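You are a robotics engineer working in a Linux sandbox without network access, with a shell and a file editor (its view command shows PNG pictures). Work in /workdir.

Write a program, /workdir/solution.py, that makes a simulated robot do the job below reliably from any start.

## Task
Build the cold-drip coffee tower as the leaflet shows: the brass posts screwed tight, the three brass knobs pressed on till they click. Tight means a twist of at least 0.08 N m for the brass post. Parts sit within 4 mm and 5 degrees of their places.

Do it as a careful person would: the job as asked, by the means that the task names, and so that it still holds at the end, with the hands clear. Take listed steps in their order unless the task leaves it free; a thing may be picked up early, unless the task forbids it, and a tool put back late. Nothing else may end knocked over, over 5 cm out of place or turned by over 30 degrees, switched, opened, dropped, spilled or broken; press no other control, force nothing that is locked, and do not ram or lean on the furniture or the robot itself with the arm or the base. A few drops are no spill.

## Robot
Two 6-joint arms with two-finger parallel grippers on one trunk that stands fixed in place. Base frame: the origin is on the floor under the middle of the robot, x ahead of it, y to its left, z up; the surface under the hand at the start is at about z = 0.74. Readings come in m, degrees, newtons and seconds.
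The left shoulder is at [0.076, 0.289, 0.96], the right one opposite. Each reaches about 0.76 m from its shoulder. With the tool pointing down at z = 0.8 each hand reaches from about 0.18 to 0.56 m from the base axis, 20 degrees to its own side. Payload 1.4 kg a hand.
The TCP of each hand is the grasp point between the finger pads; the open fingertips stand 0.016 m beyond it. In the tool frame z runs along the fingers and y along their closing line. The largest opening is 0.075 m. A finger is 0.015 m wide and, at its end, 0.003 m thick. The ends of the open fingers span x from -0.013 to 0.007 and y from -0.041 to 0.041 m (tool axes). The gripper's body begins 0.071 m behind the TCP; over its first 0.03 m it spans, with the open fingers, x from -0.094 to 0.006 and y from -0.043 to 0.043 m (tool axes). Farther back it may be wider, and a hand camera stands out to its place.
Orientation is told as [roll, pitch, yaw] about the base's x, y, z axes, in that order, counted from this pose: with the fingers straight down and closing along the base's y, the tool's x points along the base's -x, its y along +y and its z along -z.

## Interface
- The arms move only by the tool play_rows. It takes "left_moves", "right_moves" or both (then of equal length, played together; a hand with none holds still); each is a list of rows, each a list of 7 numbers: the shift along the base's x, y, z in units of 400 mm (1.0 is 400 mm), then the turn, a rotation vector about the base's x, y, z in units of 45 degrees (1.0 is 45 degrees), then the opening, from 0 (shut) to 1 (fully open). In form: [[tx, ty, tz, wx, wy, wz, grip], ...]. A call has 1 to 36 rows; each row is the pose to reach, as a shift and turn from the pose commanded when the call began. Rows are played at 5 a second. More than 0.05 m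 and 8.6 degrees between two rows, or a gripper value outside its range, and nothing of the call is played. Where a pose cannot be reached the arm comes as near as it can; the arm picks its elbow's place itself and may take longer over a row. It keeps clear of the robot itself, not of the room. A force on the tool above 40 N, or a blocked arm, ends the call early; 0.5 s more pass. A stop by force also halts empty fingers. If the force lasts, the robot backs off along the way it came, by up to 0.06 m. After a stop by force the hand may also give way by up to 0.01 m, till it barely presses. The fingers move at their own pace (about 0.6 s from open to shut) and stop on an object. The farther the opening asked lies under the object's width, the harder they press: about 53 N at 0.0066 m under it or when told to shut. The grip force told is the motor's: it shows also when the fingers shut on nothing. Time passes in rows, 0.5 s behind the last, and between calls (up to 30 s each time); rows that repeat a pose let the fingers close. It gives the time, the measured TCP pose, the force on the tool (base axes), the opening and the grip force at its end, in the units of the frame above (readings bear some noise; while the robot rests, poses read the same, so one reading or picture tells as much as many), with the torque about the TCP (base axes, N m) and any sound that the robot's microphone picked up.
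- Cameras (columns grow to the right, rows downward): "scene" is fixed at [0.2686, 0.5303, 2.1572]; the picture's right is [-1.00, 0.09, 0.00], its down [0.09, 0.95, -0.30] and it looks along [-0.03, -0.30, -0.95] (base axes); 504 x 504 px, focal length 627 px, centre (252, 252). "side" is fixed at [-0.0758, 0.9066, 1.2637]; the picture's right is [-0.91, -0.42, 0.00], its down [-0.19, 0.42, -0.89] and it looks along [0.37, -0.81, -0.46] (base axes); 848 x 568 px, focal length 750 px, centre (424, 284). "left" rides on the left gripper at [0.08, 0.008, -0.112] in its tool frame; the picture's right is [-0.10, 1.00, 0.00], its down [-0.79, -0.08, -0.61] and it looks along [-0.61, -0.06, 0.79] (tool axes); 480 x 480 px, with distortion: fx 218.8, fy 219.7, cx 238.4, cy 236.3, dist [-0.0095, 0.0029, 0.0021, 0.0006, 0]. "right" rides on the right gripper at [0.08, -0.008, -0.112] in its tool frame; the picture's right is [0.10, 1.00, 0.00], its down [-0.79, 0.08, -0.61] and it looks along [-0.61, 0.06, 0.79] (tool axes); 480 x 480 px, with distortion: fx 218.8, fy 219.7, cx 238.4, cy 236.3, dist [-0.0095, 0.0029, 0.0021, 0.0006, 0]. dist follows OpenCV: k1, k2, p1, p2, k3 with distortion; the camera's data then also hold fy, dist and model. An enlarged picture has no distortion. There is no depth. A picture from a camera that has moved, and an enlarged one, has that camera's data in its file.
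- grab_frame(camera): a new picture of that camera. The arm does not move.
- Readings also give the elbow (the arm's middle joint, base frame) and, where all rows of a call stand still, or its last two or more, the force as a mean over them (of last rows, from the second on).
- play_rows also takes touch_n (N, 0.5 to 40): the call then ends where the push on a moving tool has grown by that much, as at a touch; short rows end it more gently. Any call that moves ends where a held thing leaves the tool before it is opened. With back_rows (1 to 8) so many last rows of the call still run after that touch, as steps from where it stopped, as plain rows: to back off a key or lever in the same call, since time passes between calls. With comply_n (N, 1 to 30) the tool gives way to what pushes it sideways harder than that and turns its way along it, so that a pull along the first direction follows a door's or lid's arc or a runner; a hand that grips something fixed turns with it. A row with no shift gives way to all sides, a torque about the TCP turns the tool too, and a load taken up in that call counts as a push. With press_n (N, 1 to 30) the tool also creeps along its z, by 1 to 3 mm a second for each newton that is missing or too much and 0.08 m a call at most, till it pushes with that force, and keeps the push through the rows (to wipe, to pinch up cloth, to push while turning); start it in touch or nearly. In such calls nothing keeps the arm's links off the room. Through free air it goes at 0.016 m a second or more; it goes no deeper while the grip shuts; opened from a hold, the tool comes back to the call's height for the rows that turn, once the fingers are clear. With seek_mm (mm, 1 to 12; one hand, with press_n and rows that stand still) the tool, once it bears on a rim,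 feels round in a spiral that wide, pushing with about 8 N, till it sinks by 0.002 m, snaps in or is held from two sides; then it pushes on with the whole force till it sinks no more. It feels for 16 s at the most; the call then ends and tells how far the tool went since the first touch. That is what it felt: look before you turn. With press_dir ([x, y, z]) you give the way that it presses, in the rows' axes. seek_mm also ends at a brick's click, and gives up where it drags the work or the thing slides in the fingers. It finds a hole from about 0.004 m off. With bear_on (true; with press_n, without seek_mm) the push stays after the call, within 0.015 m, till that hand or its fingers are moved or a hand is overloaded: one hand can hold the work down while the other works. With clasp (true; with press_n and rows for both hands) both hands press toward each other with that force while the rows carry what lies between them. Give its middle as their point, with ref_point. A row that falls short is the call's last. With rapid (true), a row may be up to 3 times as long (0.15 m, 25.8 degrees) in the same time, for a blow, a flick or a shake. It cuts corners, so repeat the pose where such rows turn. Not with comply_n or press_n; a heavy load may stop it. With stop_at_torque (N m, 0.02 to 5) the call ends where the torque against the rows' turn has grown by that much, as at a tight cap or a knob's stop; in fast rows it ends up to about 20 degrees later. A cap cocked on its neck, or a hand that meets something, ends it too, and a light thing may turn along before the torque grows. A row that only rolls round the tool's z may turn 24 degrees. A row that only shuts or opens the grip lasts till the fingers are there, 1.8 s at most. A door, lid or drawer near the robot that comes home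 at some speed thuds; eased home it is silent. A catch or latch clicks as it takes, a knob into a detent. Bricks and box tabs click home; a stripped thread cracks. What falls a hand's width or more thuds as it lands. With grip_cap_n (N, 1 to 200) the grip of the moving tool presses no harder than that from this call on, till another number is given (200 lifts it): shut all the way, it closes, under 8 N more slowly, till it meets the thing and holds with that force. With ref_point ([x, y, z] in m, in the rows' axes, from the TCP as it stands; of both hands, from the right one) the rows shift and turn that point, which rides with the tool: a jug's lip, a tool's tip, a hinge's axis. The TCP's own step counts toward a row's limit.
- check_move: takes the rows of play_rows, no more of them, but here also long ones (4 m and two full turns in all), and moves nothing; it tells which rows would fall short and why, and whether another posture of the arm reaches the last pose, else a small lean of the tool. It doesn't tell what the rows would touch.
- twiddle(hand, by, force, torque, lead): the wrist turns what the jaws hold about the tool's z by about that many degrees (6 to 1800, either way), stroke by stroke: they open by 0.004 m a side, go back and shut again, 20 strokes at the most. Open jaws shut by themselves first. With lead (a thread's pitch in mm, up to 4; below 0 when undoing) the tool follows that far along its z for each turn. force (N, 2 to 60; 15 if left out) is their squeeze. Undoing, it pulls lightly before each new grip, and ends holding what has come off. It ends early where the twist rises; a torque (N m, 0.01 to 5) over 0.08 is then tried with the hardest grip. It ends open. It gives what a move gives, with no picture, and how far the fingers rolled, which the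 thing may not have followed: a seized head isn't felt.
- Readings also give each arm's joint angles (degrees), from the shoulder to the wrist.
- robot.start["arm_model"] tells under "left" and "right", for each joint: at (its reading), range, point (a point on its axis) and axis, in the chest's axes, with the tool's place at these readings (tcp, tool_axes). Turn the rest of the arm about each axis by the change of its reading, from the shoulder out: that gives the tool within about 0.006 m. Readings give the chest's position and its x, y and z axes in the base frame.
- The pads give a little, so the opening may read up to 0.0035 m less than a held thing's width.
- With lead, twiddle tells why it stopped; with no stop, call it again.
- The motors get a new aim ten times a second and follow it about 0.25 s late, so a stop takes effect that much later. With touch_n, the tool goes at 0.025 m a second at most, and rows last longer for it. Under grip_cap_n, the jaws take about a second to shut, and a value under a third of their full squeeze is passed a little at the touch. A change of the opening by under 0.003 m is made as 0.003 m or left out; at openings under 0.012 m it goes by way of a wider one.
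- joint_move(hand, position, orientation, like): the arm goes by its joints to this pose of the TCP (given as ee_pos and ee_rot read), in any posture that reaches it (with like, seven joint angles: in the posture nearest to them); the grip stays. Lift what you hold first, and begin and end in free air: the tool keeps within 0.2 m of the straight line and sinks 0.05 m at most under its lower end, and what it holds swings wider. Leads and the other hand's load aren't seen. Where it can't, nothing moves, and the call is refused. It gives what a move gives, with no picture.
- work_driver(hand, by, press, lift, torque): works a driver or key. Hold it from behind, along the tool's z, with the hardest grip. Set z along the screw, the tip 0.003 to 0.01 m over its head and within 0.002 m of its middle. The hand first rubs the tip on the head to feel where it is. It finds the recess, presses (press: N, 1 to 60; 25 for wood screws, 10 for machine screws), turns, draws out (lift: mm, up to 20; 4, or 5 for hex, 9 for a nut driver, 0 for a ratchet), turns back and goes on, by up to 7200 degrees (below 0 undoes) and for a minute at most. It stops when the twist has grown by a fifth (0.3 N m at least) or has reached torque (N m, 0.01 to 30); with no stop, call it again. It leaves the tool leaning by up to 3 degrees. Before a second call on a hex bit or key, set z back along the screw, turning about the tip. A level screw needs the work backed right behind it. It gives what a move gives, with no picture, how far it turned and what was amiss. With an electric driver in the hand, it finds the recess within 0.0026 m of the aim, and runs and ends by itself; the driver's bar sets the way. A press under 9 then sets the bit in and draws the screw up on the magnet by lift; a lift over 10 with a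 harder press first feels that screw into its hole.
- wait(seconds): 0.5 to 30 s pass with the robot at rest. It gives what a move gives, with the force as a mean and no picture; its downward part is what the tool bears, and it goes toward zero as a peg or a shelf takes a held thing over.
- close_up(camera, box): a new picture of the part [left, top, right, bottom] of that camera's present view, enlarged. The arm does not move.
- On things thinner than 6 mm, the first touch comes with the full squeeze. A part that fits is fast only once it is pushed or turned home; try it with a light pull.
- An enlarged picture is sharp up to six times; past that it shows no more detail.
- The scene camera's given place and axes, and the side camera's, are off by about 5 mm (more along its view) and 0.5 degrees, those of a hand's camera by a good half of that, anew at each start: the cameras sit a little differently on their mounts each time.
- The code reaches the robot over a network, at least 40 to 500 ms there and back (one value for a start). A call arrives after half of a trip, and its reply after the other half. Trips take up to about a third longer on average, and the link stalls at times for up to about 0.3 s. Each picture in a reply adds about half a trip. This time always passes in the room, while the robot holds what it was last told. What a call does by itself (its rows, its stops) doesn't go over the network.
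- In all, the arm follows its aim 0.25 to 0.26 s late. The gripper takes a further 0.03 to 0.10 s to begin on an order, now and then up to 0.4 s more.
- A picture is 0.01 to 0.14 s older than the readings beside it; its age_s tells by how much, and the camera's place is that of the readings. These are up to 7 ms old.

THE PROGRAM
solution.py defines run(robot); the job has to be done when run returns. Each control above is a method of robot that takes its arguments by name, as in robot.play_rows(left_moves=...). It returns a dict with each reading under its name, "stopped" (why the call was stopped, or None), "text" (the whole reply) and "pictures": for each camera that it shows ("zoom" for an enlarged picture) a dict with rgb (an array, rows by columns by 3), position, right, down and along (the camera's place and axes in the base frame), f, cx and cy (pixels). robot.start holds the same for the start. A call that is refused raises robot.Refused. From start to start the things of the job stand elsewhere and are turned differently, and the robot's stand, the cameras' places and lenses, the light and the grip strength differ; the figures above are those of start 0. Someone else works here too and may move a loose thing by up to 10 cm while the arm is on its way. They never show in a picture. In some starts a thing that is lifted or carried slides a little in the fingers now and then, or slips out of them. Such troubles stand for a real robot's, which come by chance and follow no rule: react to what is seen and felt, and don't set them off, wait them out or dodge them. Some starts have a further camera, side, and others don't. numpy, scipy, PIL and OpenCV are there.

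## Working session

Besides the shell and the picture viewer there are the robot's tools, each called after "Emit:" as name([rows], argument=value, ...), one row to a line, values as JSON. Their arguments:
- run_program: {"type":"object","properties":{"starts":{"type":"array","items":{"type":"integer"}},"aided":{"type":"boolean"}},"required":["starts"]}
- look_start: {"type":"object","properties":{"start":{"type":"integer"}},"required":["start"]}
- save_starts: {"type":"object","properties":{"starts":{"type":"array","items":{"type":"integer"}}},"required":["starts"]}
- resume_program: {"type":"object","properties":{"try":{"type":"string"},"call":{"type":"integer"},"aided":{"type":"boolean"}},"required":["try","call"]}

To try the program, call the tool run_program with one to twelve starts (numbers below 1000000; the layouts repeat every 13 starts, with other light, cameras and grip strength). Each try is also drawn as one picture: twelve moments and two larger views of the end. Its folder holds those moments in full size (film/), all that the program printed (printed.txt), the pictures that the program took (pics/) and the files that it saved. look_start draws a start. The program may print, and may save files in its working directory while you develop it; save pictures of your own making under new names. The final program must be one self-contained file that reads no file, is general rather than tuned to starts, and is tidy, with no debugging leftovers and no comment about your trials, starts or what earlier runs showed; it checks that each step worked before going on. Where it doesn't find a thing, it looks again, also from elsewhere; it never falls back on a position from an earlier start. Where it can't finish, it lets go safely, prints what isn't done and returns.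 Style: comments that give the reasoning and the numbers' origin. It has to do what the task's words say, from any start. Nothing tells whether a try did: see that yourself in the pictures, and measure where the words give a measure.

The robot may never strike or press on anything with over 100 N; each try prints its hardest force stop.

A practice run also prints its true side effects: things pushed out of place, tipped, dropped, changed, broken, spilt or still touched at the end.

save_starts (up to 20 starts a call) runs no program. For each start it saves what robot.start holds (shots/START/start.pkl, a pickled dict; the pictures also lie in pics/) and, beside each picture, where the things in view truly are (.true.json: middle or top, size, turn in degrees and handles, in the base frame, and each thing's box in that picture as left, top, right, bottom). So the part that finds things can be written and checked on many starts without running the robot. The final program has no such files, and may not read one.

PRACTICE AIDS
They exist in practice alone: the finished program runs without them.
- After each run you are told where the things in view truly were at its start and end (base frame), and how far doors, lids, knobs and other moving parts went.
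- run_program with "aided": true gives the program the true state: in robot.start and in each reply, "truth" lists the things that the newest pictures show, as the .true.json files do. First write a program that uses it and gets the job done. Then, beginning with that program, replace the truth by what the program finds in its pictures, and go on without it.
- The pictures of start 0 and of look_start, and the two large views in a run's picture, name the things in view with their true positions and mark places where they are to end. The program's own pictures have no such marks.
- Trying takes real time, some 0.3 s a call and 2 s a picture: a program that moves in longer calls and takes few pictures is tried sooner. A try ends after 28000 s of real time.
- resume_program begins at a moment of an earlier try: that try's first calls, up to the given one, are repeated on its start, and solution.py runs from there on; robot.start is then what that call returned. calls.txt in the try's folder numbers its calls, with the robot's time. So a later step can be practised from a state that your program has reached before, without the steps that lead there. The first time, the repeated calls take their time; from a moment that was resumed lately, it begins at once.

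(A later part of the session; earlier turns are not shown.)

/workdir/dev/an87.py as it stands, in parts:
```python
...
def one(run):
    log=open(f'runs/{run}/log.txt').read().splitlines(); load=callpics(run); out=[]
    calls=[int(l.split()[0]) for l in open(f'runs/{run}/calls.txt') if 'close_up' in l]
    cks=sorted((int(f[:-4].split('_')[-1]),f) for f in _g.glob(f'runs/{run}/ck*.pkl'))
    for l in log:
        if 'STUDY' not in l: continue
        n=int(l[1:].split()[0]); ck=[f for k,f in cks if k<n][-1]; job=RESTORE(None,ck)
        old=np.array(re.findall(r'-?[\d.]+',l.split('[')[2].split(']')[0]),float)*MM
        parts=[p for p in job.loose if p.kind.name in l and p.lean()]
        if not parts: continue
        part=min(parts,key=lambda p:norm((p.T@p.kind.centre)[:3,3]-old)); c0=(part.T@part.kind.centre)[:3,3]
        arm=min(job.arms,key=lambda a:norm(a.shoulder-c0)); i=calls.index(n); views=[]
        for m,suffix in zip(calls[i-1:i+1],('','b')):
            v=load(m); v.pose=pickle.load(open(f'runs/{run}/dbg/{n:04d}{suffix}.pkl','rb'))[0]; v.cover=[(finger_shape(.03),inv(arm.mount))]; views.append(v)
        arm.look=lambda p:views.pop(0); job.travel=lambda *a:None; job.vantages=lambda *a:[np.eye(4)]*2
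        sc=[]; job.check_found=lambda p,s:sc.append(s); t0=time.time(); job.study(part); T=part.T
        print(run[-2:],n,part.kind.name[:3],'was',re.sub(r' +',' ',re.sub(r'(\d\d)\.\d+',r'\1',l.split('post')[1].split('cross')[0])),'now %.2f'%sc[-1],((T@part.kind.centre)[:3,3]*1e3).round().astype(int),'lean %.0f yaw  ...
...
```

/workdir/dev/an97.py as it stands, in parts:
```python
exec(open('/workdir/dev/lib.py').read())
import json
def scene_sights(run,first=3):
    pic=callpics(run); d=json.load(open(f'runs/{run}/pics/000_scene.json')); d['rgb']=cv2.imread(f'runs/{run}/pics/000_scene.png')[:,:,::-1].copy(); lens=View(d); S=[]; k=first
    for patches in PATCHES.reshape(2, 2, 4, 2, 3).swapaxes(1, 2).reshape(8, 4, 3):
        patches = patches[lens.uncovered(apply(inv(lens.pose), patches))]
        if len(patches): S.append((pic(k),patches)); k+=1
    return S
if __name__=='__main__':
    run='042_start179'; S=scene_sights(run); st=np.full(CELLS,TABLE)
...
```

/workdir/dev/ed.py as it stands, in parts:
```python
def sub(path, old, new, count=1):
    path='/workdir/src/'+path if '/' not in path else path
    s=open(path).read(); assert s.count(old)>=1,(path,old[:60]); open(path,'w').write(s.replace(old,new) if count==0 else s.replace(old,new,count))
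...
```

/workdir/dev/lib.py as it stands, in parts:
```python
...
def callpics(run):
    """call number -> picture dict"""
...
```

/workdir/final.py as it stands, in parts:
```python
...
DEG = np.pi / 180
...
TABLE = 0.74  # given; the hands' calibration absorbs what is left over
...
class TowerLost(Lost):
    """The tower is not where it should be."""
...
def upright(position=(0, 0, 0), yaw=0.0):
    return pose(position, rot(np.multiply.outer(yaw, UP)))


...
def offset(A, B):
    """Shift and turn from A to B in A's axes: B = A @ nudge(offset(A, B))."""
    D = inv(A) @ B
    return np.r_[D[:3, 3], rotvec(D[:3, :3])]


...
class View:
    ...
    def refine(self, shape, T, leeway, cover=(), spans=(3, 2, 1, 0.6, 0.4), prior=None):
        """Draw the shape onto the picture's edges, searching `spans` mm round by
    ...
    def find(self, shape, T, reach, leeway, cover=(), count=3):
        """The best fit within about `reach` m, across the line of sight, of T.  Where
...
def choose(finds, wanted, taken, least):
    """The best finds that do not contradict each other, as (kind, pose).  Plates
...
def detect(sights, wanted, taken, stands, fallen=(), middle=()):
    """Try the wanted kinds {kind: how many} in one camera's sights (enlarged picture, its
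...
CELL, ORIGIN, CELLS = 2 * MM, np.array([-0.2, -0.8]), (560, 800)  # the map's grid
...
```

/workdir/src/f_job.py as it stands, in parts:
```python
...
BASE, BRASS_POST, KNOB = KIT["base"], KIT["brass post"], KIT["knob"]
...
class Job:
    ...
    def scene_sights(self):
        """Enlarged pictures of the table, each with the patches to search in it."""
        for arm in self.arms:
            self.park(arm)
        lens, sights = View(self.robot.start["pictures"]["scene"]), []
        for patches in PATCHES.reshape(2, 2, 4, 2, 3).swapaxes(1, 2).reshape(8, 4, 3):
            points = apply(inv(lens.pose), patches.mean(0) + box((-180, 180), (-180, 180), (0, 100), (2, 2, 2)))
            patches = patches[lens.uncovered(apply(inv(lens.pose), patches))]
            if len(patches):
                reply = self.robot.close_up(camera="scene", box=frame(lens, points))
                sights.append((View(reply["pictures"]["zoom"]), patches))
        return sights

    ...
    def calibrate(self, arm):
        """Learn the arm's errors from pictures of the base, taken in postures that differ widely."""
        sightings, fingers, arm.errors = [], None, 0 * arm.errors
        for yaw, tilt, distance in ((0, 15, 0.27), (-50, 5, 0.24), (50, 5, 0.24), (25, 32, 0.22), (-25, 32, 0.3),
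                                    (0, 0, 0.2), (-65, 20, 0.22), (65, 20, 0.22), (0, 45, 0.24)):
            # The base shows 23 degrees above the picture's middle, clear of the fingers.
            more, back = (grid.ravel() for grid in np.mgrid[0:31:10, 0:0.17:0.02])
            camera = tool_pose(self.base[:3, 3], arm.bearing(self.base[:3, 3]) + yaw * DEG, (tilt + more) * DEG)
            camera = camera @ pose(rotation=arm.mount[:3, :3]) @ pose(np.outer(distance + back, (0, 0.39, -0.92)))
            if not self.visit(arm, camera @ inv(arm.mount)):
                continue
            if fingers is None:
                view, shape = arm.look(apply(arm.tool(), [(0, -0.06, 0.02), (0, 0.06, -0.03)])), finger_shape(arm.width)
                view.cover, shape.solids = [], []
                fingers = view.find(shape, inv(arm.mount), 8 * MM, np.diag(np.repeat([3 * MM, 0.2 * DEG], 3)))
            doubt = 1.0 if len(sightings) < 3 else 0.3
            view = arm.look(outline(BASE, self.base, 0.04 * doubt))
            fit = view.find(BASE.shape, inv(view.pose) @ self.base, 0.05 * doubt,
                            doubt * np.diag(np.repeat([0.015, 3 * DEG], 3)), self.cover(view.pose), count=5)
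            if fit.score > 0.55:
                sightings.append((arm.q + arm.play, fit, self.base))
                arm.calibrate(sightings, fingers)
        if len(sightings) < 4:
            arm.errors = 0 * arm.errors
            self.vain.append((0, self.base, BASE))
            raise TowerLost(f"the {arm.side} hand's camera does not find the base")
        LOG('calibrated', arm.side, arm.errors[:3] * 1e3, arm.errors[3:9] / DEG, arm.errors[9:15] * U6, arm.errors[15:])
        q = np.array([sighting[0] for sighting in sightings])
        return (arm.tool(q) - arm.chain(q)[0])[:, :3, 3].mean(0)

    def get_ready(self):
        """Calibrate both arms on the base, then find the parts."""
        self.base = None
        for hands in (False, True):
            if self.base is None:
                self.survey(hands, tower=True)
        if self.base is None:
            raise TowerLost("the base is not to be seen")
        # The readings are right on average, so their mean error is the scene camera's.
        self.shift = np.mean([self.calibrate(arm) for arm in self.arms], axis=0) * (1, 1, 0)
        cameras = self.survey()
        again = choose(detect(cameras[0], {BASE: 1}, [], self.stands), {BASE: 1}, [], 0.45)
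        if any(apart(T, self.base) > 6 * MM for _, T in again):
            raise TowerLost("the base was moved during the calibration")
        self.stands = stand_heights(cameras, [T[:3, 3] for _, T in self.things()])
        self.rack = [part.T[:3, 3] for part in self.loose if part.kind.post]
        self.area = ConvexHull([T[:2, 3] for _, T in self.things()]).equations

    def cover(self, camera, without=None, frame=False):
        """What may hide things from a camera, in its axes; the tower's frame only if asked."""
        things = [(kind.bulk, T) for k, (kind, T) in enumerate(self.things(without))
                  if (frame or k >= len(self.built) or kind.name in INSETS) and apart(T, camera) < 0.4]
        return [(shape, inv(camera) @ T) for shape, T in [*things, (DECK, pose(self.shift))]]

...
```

View /workdir/pics/a.png

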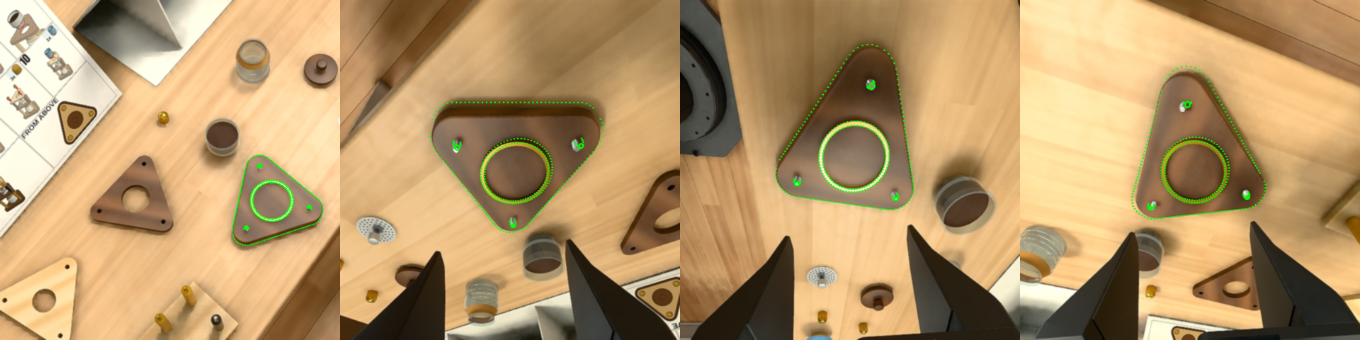

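```bash
cd /workdir; cat > dev/an98.py <<'E'
exec(open('/workdir/dev/an97.py').read().split("if __name__")[0])
res=[]; L=np.diag(np.repeat([.015,3*DEG],3))
for run in [r[5:] for r in sorted(_g.glob('runs/042_start*')+_g.glob('runs/040_start*'))]:
    S=scene_sights(run); pic=callpics(run); got=choose(detect(S,{BASE:1},[],np.full(CELLS,TABLE)),{BASE:1},[],.22)
    if not got: print(run,'no base'); continue
    T=got[0][1]; calls=[int(l.split()[0]) for l in open(f'runs/{run}/calls.txt') if 'close_up' in l]
    calls=[c for c in calls if c>2+len(S)][:20]; firsts=[i+1 for i in range(len(calls)-1) if calls[i+1]==calls[i]+1][:2]
    for i in firsts:
        for n in calls[i:i+3]:
            v=pic(n); v.pose=v.told; P=inv(v.pose)@T
            f=v.find(BASE.shape,P,.05,L,[],count=5); t0=time.time()
            g=max([f]+[v.refine(BASE.shape,f.T@upright(yaw=y*DEG),L,[],(8,6,4,3,2,1,.6,.4),P) for y in (-5,0,5)],key=lambda x:x.score)
            res.append((f.score,g.score,time.time()-t0,norm(offset(P,g.T)[3:])/DEG))
            if g.score>f.score+.05 or g.score<.66: print(run,n,'%.2f > %.2f  turn %.1f'%(f.score,g.score,res[-1][3]),flush=True)
a=np.array(res); print(len(a),'old',np.percentile(a[:,0],[0,2,5,25,50]).round(2),'new',np.percentile(a[:,1],[0,2,5,25,50]).round(2),'t',a[:,2].mean().round(2),'turn',np.percentile(a[:,3],[50,90,100]).round(1))
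E
timeout 570 python3 dev/an98.py
```

```text
040_start164 17 0.54 > 0.73  turn 3.6
040_start165 14 0.53 > 0.76  turn 2.0
040_start165 17 0.57 > 0.77  turn 2.0
040_start166 50 0.60 > 0.82  turn 3.3
040_start167 14 0.53 > 0.79  turn 5.4
040_start171 14 0.44 > 0.77  turn 4.5
040_start171 17 0.29 > 0.79  turn 4.4
040_start171 20 0.55 > 0.79  turn 4.6
042_start174 44 0.64 > 0.81  turn 1.9
042_start174 47 0.48 > 0.78  turn 1.8
042_start175 20 0.60 > 0.79  turn 2.3
042_start175 43 0.50 > 0.81  turn 3.3
042_start175 46 0.50 > 0.81  turn 3.0
042_start178 20 0.58 > 0.80  turn 1.1
042_start178 37 0.53 > 0.79  turn 5.6
042_start178 40 0.54 > 0.79  turn 5.1
042_start179 14 0.56 > 0.80  turn 5.3
042_start179 20 0.52 > 0.79  turn 5.2
042_start181 18 0.53 > 0.77  turn 5.3
042_start181 21 0.52 > 0.77  turn 5.3
042_start182 46 0.50 > 0.77  turn 2.4
042_start184 17 0.54 > 0.81  turn 4.5
042_start184 20 0.49 > 0.80  turn 4.5
042_start184 46 0.56 > 0.80  turn 1.8
144 old [0.29 0.49 0.52 0.75 0.78] new [0.68 0.73 0.74 0.77 0.79] t 0.08 turn [3.2 5.2 5.8]
```

```bash
cd /workdir; awk '$2>1400' runs/042_start178/calls.txt | awk '{k=$4; if(k!=p){printf "%s:%s ", $1,substr(k,1,2)}; p=k}' | cut -c1-2600 | fold -w 220
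```

```text
863:pl 866:wa 867:cl 869:pl 872:wa 873:cl 874:ch 875:pl 879:wa 880:cl 881:pl 882:wa 883:cl 885:ch 886:pl 887:wa 888:cl 890:pl 898:wa 899:cl 901:pl 902:wa 903:cl 904:ch 905:pl 908:wa 909:cl 910:pl 911:wa 912:cl 914:ch 915
:pl 916:wa 917:cl 919:pl 925:wa 926:cl 928:pl 929:wa 930:cl 931:ch 932:pl 940:wa 941:cl 942:pl 943:wa 944:cl 946:ch 947:pl 948:wa 949:cl 951:pl 963:wa 964:cl 966:pl 969:wa 970:cl 971:ch 972:pl 980:wa 981:cl 982:pl 983:wa
 984:cl 986:ch 987:pl 988:wa 989:cl 991:pl 1003:wa 1004:cl 1006:jo 1007:pl 1008:wa 1009:cl 1011:pl 1015:wa 1016:cl 1017:jo 1018:pl 1021:cl 1029:pl 1030:wa 1031:cl 1043:pl 1044:wa 1045:cl 1056:pl 1057:wa 1058:cl 1061:pl 1
063:wa 1064:cl 1076:pl 1077:wa 1078:cl 1089:pl 1090:wa 1091:cl 1095:pl 1098:wa 1099:cl 1100:ch 1101:pl 1108:wa 1109:cl 1110:pl 1111:wa 1112:cl 1114:ch 1115:pl 1116:wa 1117:cl 1119:pl 1129:jo 1130:pl 1133:wa 1134:cl 1136:
pl 1137:wa 1138:cl 1139:ch 1140:pl 1153:jo 1154:pl 1157:wa 1158:cl 1160:jo 1161:pl 1163:wa 1164:cl 1166:pl 1167:wa 1168:cl 1169:ch 1170:pl 1186:jo 1187:pl 1190:wa 1191:cl 1193:jo 1194:pl 1196:wa 1197:cl 1199:pl 1200:wa 1
201:cl 1202:ch 1203:pl 1216:jo 1217:pl 1220:wa 1221:cl 1223:jo 1224:pl 1226:wa 1227:cl 1229:pl 1230:wa 1231:cl 1232:ch 1233:pl 1252:wa 1253:cl 1255:jo 1256:pl 1258:wa 1259:cl 1261:pl 1262:wa 1263:cl 1264:ch 1265:pl 1281:
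jo 1282:pl 1285:wa 1286:cl 1288:jo 1289:pl 1291:wa 1292:cl 1294:pl 1295:wa 1296:cl 1297:ch 1298:pl 1311:wa 1312:cl 1314:jo 1315:pl 1317:wa 1318:cl 1320:pl 1321:wa 1322:cl 1323:ch 1324:pl 1329:jo 1330:pl 1343:wa 1344:cl 1
346:jo 1347:pl 1349:wa 1350:cl 1352:pl 1353:wa 1354:cl 1355:ch 1356:pl 1370:wa 1371:cl 1373:jo 1374:pl 1376:wa 1377:cl 1379:pl 1380:wa 1381:cl 1382:ch 1383:pl 1396:jo 1397:pl 1400:wa 1401:cl 1403:jo 1404:pl 1406:wa 1407:
cl 1409:pl 1410:wa 1411:cl 1412:ch 1413:pl 1418:jo 1419:pl 1430:wa 1431:cl 1433:jo 1434:pl 
```

```bash
cd /workdir; python3 - <<'E'
exec(open('dev/ed.py').read())
sub('f_job.py','''            fit = view.find(BASE.shape, inv(view.pose) @ self.base, 0.05 * doubt,
                            doubt * np.diag(np.repeat([0.015, 3 * DEG], 3)), self.cover(view.pose), count=5)
            if fit.score > 0.55:
''','''            expected, leeway = inv(view.pose) @ self.base, doubt * np.diag(np.repeat([0.015, 3 * DEG], 3))
            fit = view.find(BASE.shape, expected, 0.05 * doubt, leeway, self.cover(view.pose), count=5)
            # A hand that is 6 degrees off shifts the base's corners by 8 mm, so edges are sought that far.
            fit = max([fit, *(view.refine(BASE.shape, fit.T @ upright(yaw=turn * DEG), leeway, self.cover(view.pose),
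                                          (8, 6, 4, 3, 2, 1, 0.6, 0.4), expected) for turn in (-5, 0, 5))],
                      key=lambda other: other.score)
            if fit.score > 0.6:
''')
sub('f_job.py','''            raise TowerLost("the base was moved during the calibration")
''','''            self.vain.clear()  # or a shelf was taken for it, as its own place had been ruled out
            raise TowerLost("the base was moved during the calibration")
''')
E
python3 - <<'E'
exec(open('/workdir/dev/lib.py').read())
run='042_start178'; pic=callpics(run); ims=[]
for k in (970,981,984,989,990,1004,1009,1016,1099,1109,1112,1117,1118,1134,1138,1158,1168,1253):
    im=cv2.resize(pic(k).rgb[:,:,::-1],(230,230)); cv2.putText(im,str(k),(3,16),0,.55,(0,0,255),2); ims.append(im)
cv2.imwrite('pics/a.png',np.vstack([np.hstack(ims[k:k+6]) for k in range(0,18,6)]))
E
sed -n '991,1003p;1119,1157p' runs/042_start178/calls.txt | cut -c1-150 | awk 'NF>4' | head
```

```text
(no output)
```

View /workdir/pics/a.png

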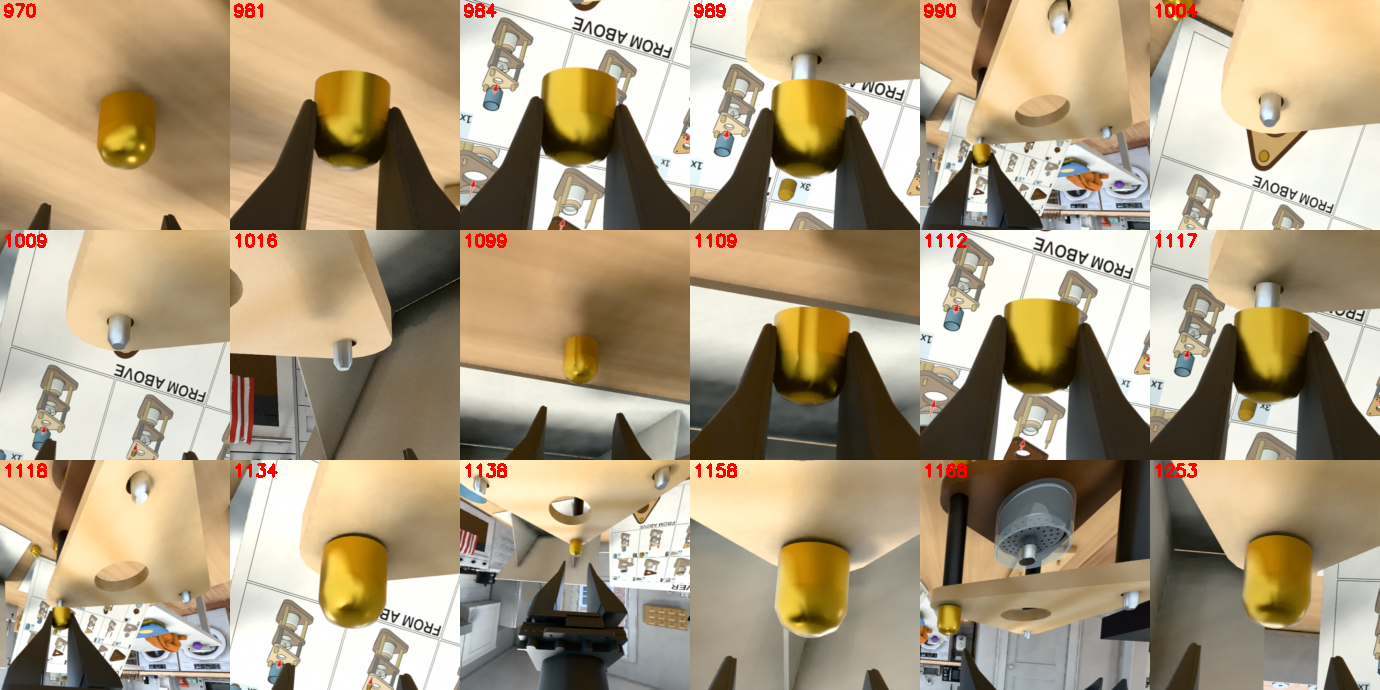

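```bash
cd /workdir; ls; ls src; wc -l src/*; grep -n "def " src/f_job.py
```

```text
dev
final.py
final_040.py
mk.sh
pics
rect_side.py
runs
shots
solution.py
src
src_016
src_017
src_024
src_026
src_029
src_030
src_031
src_032
src_039
src_040
src_042
src_old
start0
a_geom.py
b_shapes.py
c_vision.py
c_vsurvey.py
d_arm.py
e_room.py
f_job.py
   126 src/a_geom.py
   242 src/b_shapes.py
   193 src/c_vision.py
   174 src/c_vsurvey.py
   291 src/d_arm.py
   149 src/e_room.py
  1085 src/f_job.py
  2260 total
11:    def __init__(self, width, tips, seat, entry, rest, grip, weight):
48:    def __init__(self, kind, T):
56:    def lean(self):
60:    def width(self):
63:    def grasps(self):
87:    def __init__(self, arm, part, H):
91:    def empty(self):
94:    def hang(self):
100:    def rise(self, T=np.eye(4)):
103:    def leeway(self):
111:    def slips(self):
118:def outline(kind, T, margin=0.0):
123:def opening_for(width):
127:def slant(tilt):
132:def overhang(tilt):
137:def grasps(kind, tilt, tip):
148:def squared(grasp, T):
158:def rise_of(kind, grasp, T=np.eye(4)):
163:def rests(kind, spots, lean=0.0):
169:    def __init__(self, robot):
188:    def tower(self):
191:    def things(self, without=None):
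194:    def room(self, arm, without=None):
197:        def column(a, b, radius, top):
213:    def tower_shape(self, without=INSETS):
221:    def tower_kind(self):
230:    def lacking(self):
235:    def due(self):
239:    def places(self, kind):
248:    def parking(self, arm):
253:    def parked(self, arm):
256:    def park(self, arm):
260:    def travel(self, arm, goal, opening=None, alone=True):
287:    def visit(self, arm, tools):
297:    def scene_sights(self):
310:    def hand_sights(self, arm):
330:    def survey(self, hands=True, tower=False):
350:    def calibrate(self, arm):
384:    def get_ready(self):
403:    def cover(self, camera, without=None, frame=False):
409:    def share(self, arm, part, tool):
414:    def vantages(self, arm, part, least):
422:    def check_found(self, part, score):
429:    def study(self, part):
445:        def fit_at(T):
464:    def locate(self, arm, part):
471:        def fit_at(T):
490:    def sight_tower(self, arm, at, close=None):
496:        def fit_at(yaw, reach):
516:    def sight_held(self, *points):
544:    def sight_seated(self, view, kind, seat, cover):
551:    def approach(self, kind, grasp):
555:    def options(self, part):
567:    def plan(self, part, later=None, spots=None):
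593:    def plan_righting(self, part, spots):
600:        def put(arm, H, lean):
621:    def free_spots(self, part, shunned=None):
639:    def descend(self, arm, goal, rise):
645:    def grip(self, arm, goal, part, force):
657:    def pick(self, part, later=None, spots=None):
700:    def set_down(self, poses):
726:    def put_aside(self, shunned=None):
731:    def aim(self, seat):
745:    def insert(self, at):
769:    def lower(self, goal, aside):
775:        def over():
801:    def press(self, arm, heard):
811:    def press_home(self, part, at):
837:    def let_go(self, T, opening):
845:    def sits(self, arm, at):
865:    def tighten(self, part, at):
885:        def at_post(tower, yaw):
924:    def clear_ahead(self):
935:    def make_room(self, part):
937:        def cost(others):
960:    def bring(self, kind, at):
986:    def return_to(self, at):
996:    def fit_part(self, kind, at):
1011:    def free_hands(self, trouble=None):
1034:    def persist(self, step):
1054:    def work(self):
1062:    def build(self):
1068:    def leave(self):
1076:def run(robot):
```

```bash
cd /workdir; sed -n 1,330p src/f_job.py
```

```text
# ------------------------------------------------------------------- the job

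class Handling:
    """How a kind is held and where it goes.  In mm: its width between the pads, the
    fingertips' heights over its underside, the height of its seat over the table, how
    far above that it first meets the tower, and where it rests till it is driven
    home.  In N: the grip and its weight."""

    def __init__(self, width, tips, seat, entry, rest, grip, weight):
        self.width, self.seat, self.entry, self.rest = MM * np.array([width, seat, entry, rest])
        self.tips, self.grip, self.weight = MM * np.array(tips), grip, weight
        self.release = self.width + 9 * MM


# In the leaflet's order.  Glass and thin plastic get a gentle grip, metal and wood the full one.
HANDLING = {KIT[name]: Handling(*figures) for name, figures in {
    "brass post": (15, (52, 66), 18, 11, 4, 200, 1.4),
    "carafe": (58, (33,), 18, 5, 0, 28, 0.7),
    "dark shelf": (22, (2,), 108, 22, 0, 200, 0.4),
    "cup": (56, (30,), 100, 18, 0, 28, 0.5),
    "screen": (13, (7, 12), 136, 12, 0, 200, 0.2),
    "black post": (15, (36, 50), 118, 12, 0, 200, 0.5),
    "pale shelf": (27, (2,), 190, 18, 0, 200, 0.4),
    "knob": (18, (4.5, 8), 200, 8, 3, 200, 0.3),
    "tank": (58, (52,), 182, 16, 0, 28, 0.5),
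    "lid": (18, (16,), 253, 7, 0, 200, 0.2)}.items()}
# A part that has tumbled is this wide (mm) at these heights on its axis, where it may be taken.
# From this lean (degrees) it falls upright by itself, with a good margin.
RIGHTING = {KIT[name]: (width * MM, MM * np.array(heights), lean * DEG) for name, (width, heights, lean) in {
    "brass post": (15, (12, 29, 46, 63, 80), 0), "black post": (15, (11, 28, 45, 62), 0), "knob": (18, (12.5,), 15),
    "carafe": (58, (32,), 12), "cup": (56, (33,), 12), "tank": (58, (48,), 6),
    "screen": (47, (1,), 50), "lid": (58, (9,), 48)}.items()}
BASE, BRASS_POST, KNOB = KIT["base"], KIT["brass post"], KIT["knob"]
INSETS = ("carafe", "cup", "screen", "tank", "lid")
PAD = MM * np.array([-2, 0, 8])  # where the pads hold a part's axis, in tool axes
PIN = 6 * MM  # the thickness of a post's pin
# At full reach only a narrow band of tilts is left before the camera would meet the table.
TILTS, WIDE_TILTS = DEG * np.r_[-30:46:7.5, 48:61:2], DEG * np.arange(-60, 76, 5)
SKEWS = DEG * np.arange(-20, 21, 10)  # what the open fingers have room for
# Aims (outward, aside) for one go after the other.  A part that lands short slides outward and in.
SEARCH = MM * np.array([(-0.6, 0), (-0.6, 0), (-2.2, 0), (1, 0), (-1, 1.3), (-1, -1.3), (-3.5, 0), (2.5, 0),
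                        (1, 1.3), (1, -1.3), (-2.5, 1.3), (-2.5, -1.3)])


class Part:
    def __init__(self, kind, T):
        self.kind, self.T = kind, T
        self.home = T  # where it was found
        self.fast = kind not in (BRASS_POST, KNOB)  # these must be screwed or pressed home
        self.screwed = 0.0  # angle that it was turned by on its stud
        self.missed = False  # whether the last look for it in the tower failed
        self.studied = False  # whether it was seen from two sides

    def lean(self):
        """The lean at which it would rest on the bare table."""
        return self.kind.tumbled(self.T) * (90 * DEG if self.kind.post else lean_of(self.T))

    def width(self):
        return RIGHTING[self.kind][0] if self.lean() else HANDLING[self.kind].width

    def grasps(self):
        """(cost, family of grasps) for all ways to take it as it rests; a low, steep grasp is best."""
        kind, T = self.kind, self.T
        if not self.lean():
            return [(slant(tilt) + 0.4 * k, family) for tilt, (k, tip) in product(TILTS, enumerate(HANDLING[kind].tips))
                    for family in grasps(kind, tilt, tip)]
        # The fingers close level and across its axis, or nearly.
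        ways = YAWS if T[2, 2] < -0.9 else np.arctan2(T[1, 2], T[0, 2]) + np.r_[SKEWS, SKEWS + np.pi]
        # A steep post is taken as high up as a standing one, or its top would meet the gripper's body.
        heights = HANDLING[kind].tips + 8 * MM if kind.post and T[2, 2] > 0.5 else RIGHTING[kind][1]
        found = []
        for (x, y, z), lever in zip(apply(T, np.outer(heights, UP)), heights - heights.mean()):
            # The tips keep 2.5 mm from the table, also once the part is laid flat.
            floor = max(apply(T, kind.hull)[:, 2].min(), z - self.width() / 2) + 2.5 * MM
            found += [(slant(tilt) + (lever / 0.035) ** 2,
                       inv(T) @ tool_pose((x, y, max(z, floor + overhang(tilt))), half, tilt) @ pose(-PAD))
                      for tilt in WIDE_TILTS for half in np.split(ways, 2)]
        return found


class Hold:
    """A part in a hand: its width there, the lean at which it rested, and its
    pose in tool axes, as it was taken and as it was last seen."""

    def __init__(self, arm, part, H):
        self.arm, self.part, self.width, self.taken, self.H = arm, part, part.width(), H, H
        self.lean, self.shape = part.lean(), part.kind.look(part.T).shape

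    def empty(self):
        return self.arm.width < (PIN / 2 if self.part.kind.post else self.width - 6 * MM)

    def hang(self):
        """Take it that a post has slid till the pads closed on its pin, the top fifth of it."""
        tips = apply(inv(self.taken), finger_points(0))[:, 2].min()
        self.H = self.taken = self.taken @ pose((tips - 0.8 * self.part.kind.height - 2 * MM) * UP)
        self.width = PIN

    def rise(self, T=np.eye(4)):
        return rise_of(self.part.kind, inv(self.H), T)

    def leeway(self):
        """The pads fix it across their faces; it may sink and swing between them."""
        to_part = inv(self.taken)
        across = unit(np.cross(to_part[:3, 1], UP))
        R, pad = np.c_[across, np.cross(UP, across), UP], apply(to_part, PAD)
        spreads = [1 * MM, 0.4 * MM, 3 * MM, 0.8 * DEG, 2 * DEG, 1.5 * DEG if self.part.kind.plate else 1e-4]
        return np.block([[R, np.cross(pad, R.T).T], [0 * R, R]]) * spreads

    def slips(self):
        """Poses that it may have slid into: up to 27 mm down, swung by up to 14 or drooping by up to 10 degrees."""
        steps = [(0, 0, sink, 0, swing, 0) for sink in (0, -3, -6, -9) for swing in (-7, -3.5, 0, 3.5, 7)]
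        steps += [(0, 0, 0, droop, swing, 0) for droop in (-12, -6, 6, 12) for swing in (-3.5, 0, 3.5)]
        return self.taken @ nudge(np.array(steps) @ self.leeway().T)


def outline(kind, T, margin=0.0):
    """Points round a part."""
    return apply(T, np.vstack([circle(kind.radius + margin, z, 16)[0] for z in (-margin, kind.height + margin)]))


def opening_for(width):
    return min(width + 15 * MM, FULL - 2 * MM)


def slant(tilt):
    """The cost of a tilt; a slight one gives the camera the best view."""
    return (tilt / (45 * DEG) - 0.3) ** 2


def overhang(tilt):
    """How far the fingertips reach below the pads' middle."""
    return -apply(tool_pose((0, 0, 0), 0.0, tilt), finger_points(0) - PAD)[:, 2].min()


def grasps(kind, tilt, tip):
    """Tool poses in an upright part's axes, in families whose members are alike by its symmetry."""
    up = (tip + overhang(tilt)) * UP
    if not kind.plate:
        return [tool_pose(up, YAWS, tilt) @ pose(-PAD)]
    # One finger goes into the shelf's hole, the other onto the middle of a side (45 mm out).
    sides = DEG * np.array([60, 180, 300])
    web = (45 * MM - HANDLING[kind].width / 2) * heading(sides) + up
    return [tool_pose(web, sides + way, tilt) @ pose(-PAD) for way in (90 * DEG, -90 * DEG)]


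def squared(grasp, T):
    """A round part's pose in tool axes once the pads, closing at `grasp`, have centred and squared it.
    Its axes are spun so that x points down as it rests at T, or else away from the hand."""
    H, height = inv(grasp), apply(grasp, PAD)[2]
    axis = unit(H[:3, 2] * (1, 0, 1))
    x = np.cross((0, 1, 0), axis)
    x *= np.copysign(1, x @ (UP - 9 * (T @ grasp)[2, :3]))
    return pose(apply(H, height * UP) * (1, 0, 1) - height * axis, np.c_[x, np.cross(axis, x), axis])


def rise_of(kind, grasp, T=np.eye(4)):
    """How far the hand must go up for its fingertips to pass over a part that rests as at T."""
    return max(apply(T, kind.hull)[:, 2].max() - apply(T @ grasp, finger_points(0))[:, 2].min(), 0.01) + 0.015


def rests(kind, spots, lean=0.0):
    """Poses for a part at each of these spots, turned all ways."""
    return spots[..., None, :, :] @ upright(yaw=CORNER_TURNS if kind.plate else YAWS) @ kind.resting(lean)


class Job:
    def __init__(self, robot):
        self.robot = robot
        self.arms = [Arm(robot, "left"), Arm(robot, "right")]
        self.base = None  # the tower's pose
        self.built = [(BASE, np.zeros(3))]  # kinds and their places in the tower
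        self.loose = []
        self.stands = np.full(CELLS, TABLE)
        self.rack = []  # where posts stood
        self.shift = np.zeros(3)  # of the robot in the scene camera's reckoning, which all poses share
        self.area = None  # bounds of what is surely table
        self.vain = []  # where a part was looked for in vain
        self.fallen = set()  # kinds of which one went astray, and may have tumbled
        self.held = None
        self.pending = None  # the part that was let go at its place but is not finished
        self.surveys = 0
        self.last = None  # the arm that worked last

    # What stands where

    def tower(self):
        return [] if self.base is None else [(kind, self.base @ pose(at)) for kind, at in self.built]

    def things(self, without=None):
        return self.tower() + [(part.kind, part.T) for part in self.loose if part is not without]

    def room(self, arm, without=None):
        ground = self.stands.astype(np.float32)

        def column(a, b, radius, top):
            patch = np.zeros(CELLS, np.float32)
            ends = (tuple(int(k) for k in cell(np.asarray(p) + self.shift)[::-1]) for p in (a, b))
            np.maximum(ground, cv2.line(patch, *ends, top, round(2 * radius / CELL)), out=ground)
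        # The robot's platform and mast, the shoulder, and the parked other arm.
        (x, right), (_, left) = (cell(self.shift + PLATFORM * (1, side, 0)) for side in (-1, 1))
        ground[:x, right:left] = PLATFORM[2]
        other = self.arms[arm is self.arms[0]]
        column((0, 0, 0), (0, 0, 0), 0.04, 2.0)
        column(arm.shoulder, arm.shoulder, 0.06, 1.0)
        column(other.shoulder, self.parking(other)[:3, 3], 0.06, 2.0)
        for spot in self.rack:
            column(spot - self.shift, spot - self.shift, 0.034, TABLE + RACK_TOP)
            column(spot - self.shift, spot - self.shift, 0.007, TABLE + RACK_TOP + 0.01)  # its peg
        return Room(ground, self.things(without))

    def tower_shape(self, without=INSETS):
        """As far as it is built; as a rule without the parts that sit in it with play."""
        shape = Shape()
        for kind, at in self.built:
            if kind.name not in without:
                shape.add(kind.shape, at)
        return shape

    def tower_kind(self):
        """The tower as one thing to search for; its top plate gives the colour."""
        if len(self.built) == 1:
            return BASE
        top, at = [(kind, at) for kind, at in self.built if kind.plate][-1]
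        kind = Kind("base", self.tower_shape(()), 82, 29, top.colour, [(38, (at[2] + top.probes[0, 2]) / MM)])
        kind.period = 2 * np.pi
        return kind

    def lacking(self):
        """How many of each kind are not in the tower yet."""
        counts = {kind: kind.count - sum(other is kind for other, _ in self.built) for kind in KIT.values()}
        return {kind: count for kind, count in counts.items() if count}

    def due(self):
        """The kind that the leaflet asks for next, if any."""
        return next((kind for kind in HANDLING if kind in self.lacking()), None)

    def places(self, kind):
        """A kind's free places in the tower.  The far corner comes first, so that
        the hand need not reach over a done one."""
        places = (CORNERS if kind.count > 1 else np.zeros((1, 3))) + HANDLING[kind].seat * UP
        places = [at for at in places if all(other is not kind or norm(at - used) > MM for other, used in self.built)]
        return sorted(places, key=lambda at: -apply(self.base, at)[0])

    # Getting about

    def parking(self, arm):
        """Out to the side, clear of the other arm and of the scene camera's view."""
        side = np.sign(arm.shoulder[1]) * 80 * DEG
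        return tool_pose(arm.shoulder + 0.2 * heading(side) + 0.99 * UP, side, 0.0)

    def parked(self, arm):
        return norm(arm.tool()[:3, 3] - self.parking(arm)[:3, 3]) < 0.05

    def park(self, arm):
        if not self.parked(arm):
            self.travel(arm, self.parking(arm), alone=False)

    def travel(self, arm, goal, opening=None, alone=True):
        """Go to a pose over and round what stands in the way."""
        if alone:
            self.park(self.arms[arm is self.arms[0]])
        q, slack = arm.solve(goal)
        part = self.held.part if self.held and self.held.arm is arm else None
        load = NO_LOAD if part is None else outline(part.kind, self.held.H)
        way, gap = self.room(arm, part).route(arm, q, max(arm.width, opening or 0), load)
        LOG('travel', arm.side, goal[:3, 3] * 1e3, 'gap', gap * 1e3, 'slack', slack / DEG)
        if slack < -DEG or gap < 0:
            raise Trouble(f"the {arm.side} hand has no clear way to {goal[:3, 3].round(2)}")
        path = [arm.q]
        for q in way:
            # Each leg starts and ends gently, as the soft joints would cut a fast corner.
            distance = norm(arm.tool(q)[:3, 3] - arm.tool(path[-1])[:3, 3])
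            length = max(distance / 0.03, abs(q - path[-1]).max() / (6 * DEG))  # in rows
            if length > 0.01:
                share = (1 - np.cos(np.linspace(0, np.pi, 4 + int(1.2 * length))[1:])) / 2
                path += list(path[-1] + np.outer(share, q - path[-1]))
        if len(path) > 1 and not arm.trace(path[1:], opening):
            if arm.hitch != "out of reach" or norm(offset(arm.tool(), goal)[:3]) > 0.012:
                arm.barred.append(q)
                raise Trouble(f"the {arm.side} arm did not get there: {arm.hitch}")
        elif arm.astray():
            LOG('!! ASTRAY', (arm.command - arm.q) / DEG)
            arm.jump(arm.command)

    def visit(self, arm, tools):
        """Go with an open hand to the first of these poses that is easy and well clear."""
        q, slack = arm.solve(tools)
        good = (slack > 5 * DEG) & (self.room(arm).clearance(arm, q, FULL) > 0.025) & (tools[:, 2, 3] > 0.87)
        if good.any():
            self.travel(arm, tools[good.argmax()], FULL)
        return good.any()

    # Looking round

    def scene_sights(self):
        """Enlarged pictures of the table, each with the patches to search in it."""
        for arm in self.arms:
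            self.park(arm)
        lens, sights = View(self.robot.start["pictures"]["scene"]), []
        for patches in PATCHES.reshape(2, 2, 4, 2, 3).swapaxes(1, 2).reshape(8, 4, 3):
            points = apply(inv(lens.pose), patches.mean(0) + box((-180, 180), (-180, 180), (0, 100), (2, 2, 2)))
            patches = patches[lens.uncovered(apply(inv(lens.pose), patches))]
            if len(patches):
                reply = self.robot.close_up(camera="scene", box=frame(lens, points))
                sights.append((View(reply["pictures"]["zoom"]), patches))
        return sights

    def hand_sights(self, arm):
        """The same from three high poses of a hand, for its half of the table.  They
        differ from survey to survey, so that a second look sees what the first did not."""
        sights, side = [], np.sign(arm.shoulder[1])
        patches = PATCHES[side * PATCHES[:, 1] > -0.1]
        for bearing, tilt in ((-15, 3), (20, 28), (-35, 28)):
            bearing = side * (bearing + 18 * np.sin(2.3 * self.surveys)) * DEG
            reach, z = np.mgrid[0.28:0.14:-0.03, 1.1:0.97:-0.02].reshape(2, -1, 1)
            if not self.visit(arm, tool_pose(arm.shoulder + reach * heading(bearing) + z * UP, bearing, tilt * DEG)):
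                continue
            camera = inv(arm.tool() @ arm.mount)
            cover = [(finger_shape(FULL), inv(arm.mount)), *((kind.bulk, camera @ T) for kind, T in self.tower())]
            spots = box((-75, 75), (-75, 75), (10, 60), (4, 4, 2))
            shares = np.array([arm.lens.uncovered(apply(camera, patch + spots), cover).mean() for patch in patches])
            sights += [(arm.look(patch + box((-100, 100), (-100, 100), (0, 90), (2, 2, 2))), patch[None])
                       for patch in patches[shares > 0.4]]
            patches = patches[shares < 0.9]
        self.park(arm)
        return sights

    def survey(self, hands=True, tower=False):
```

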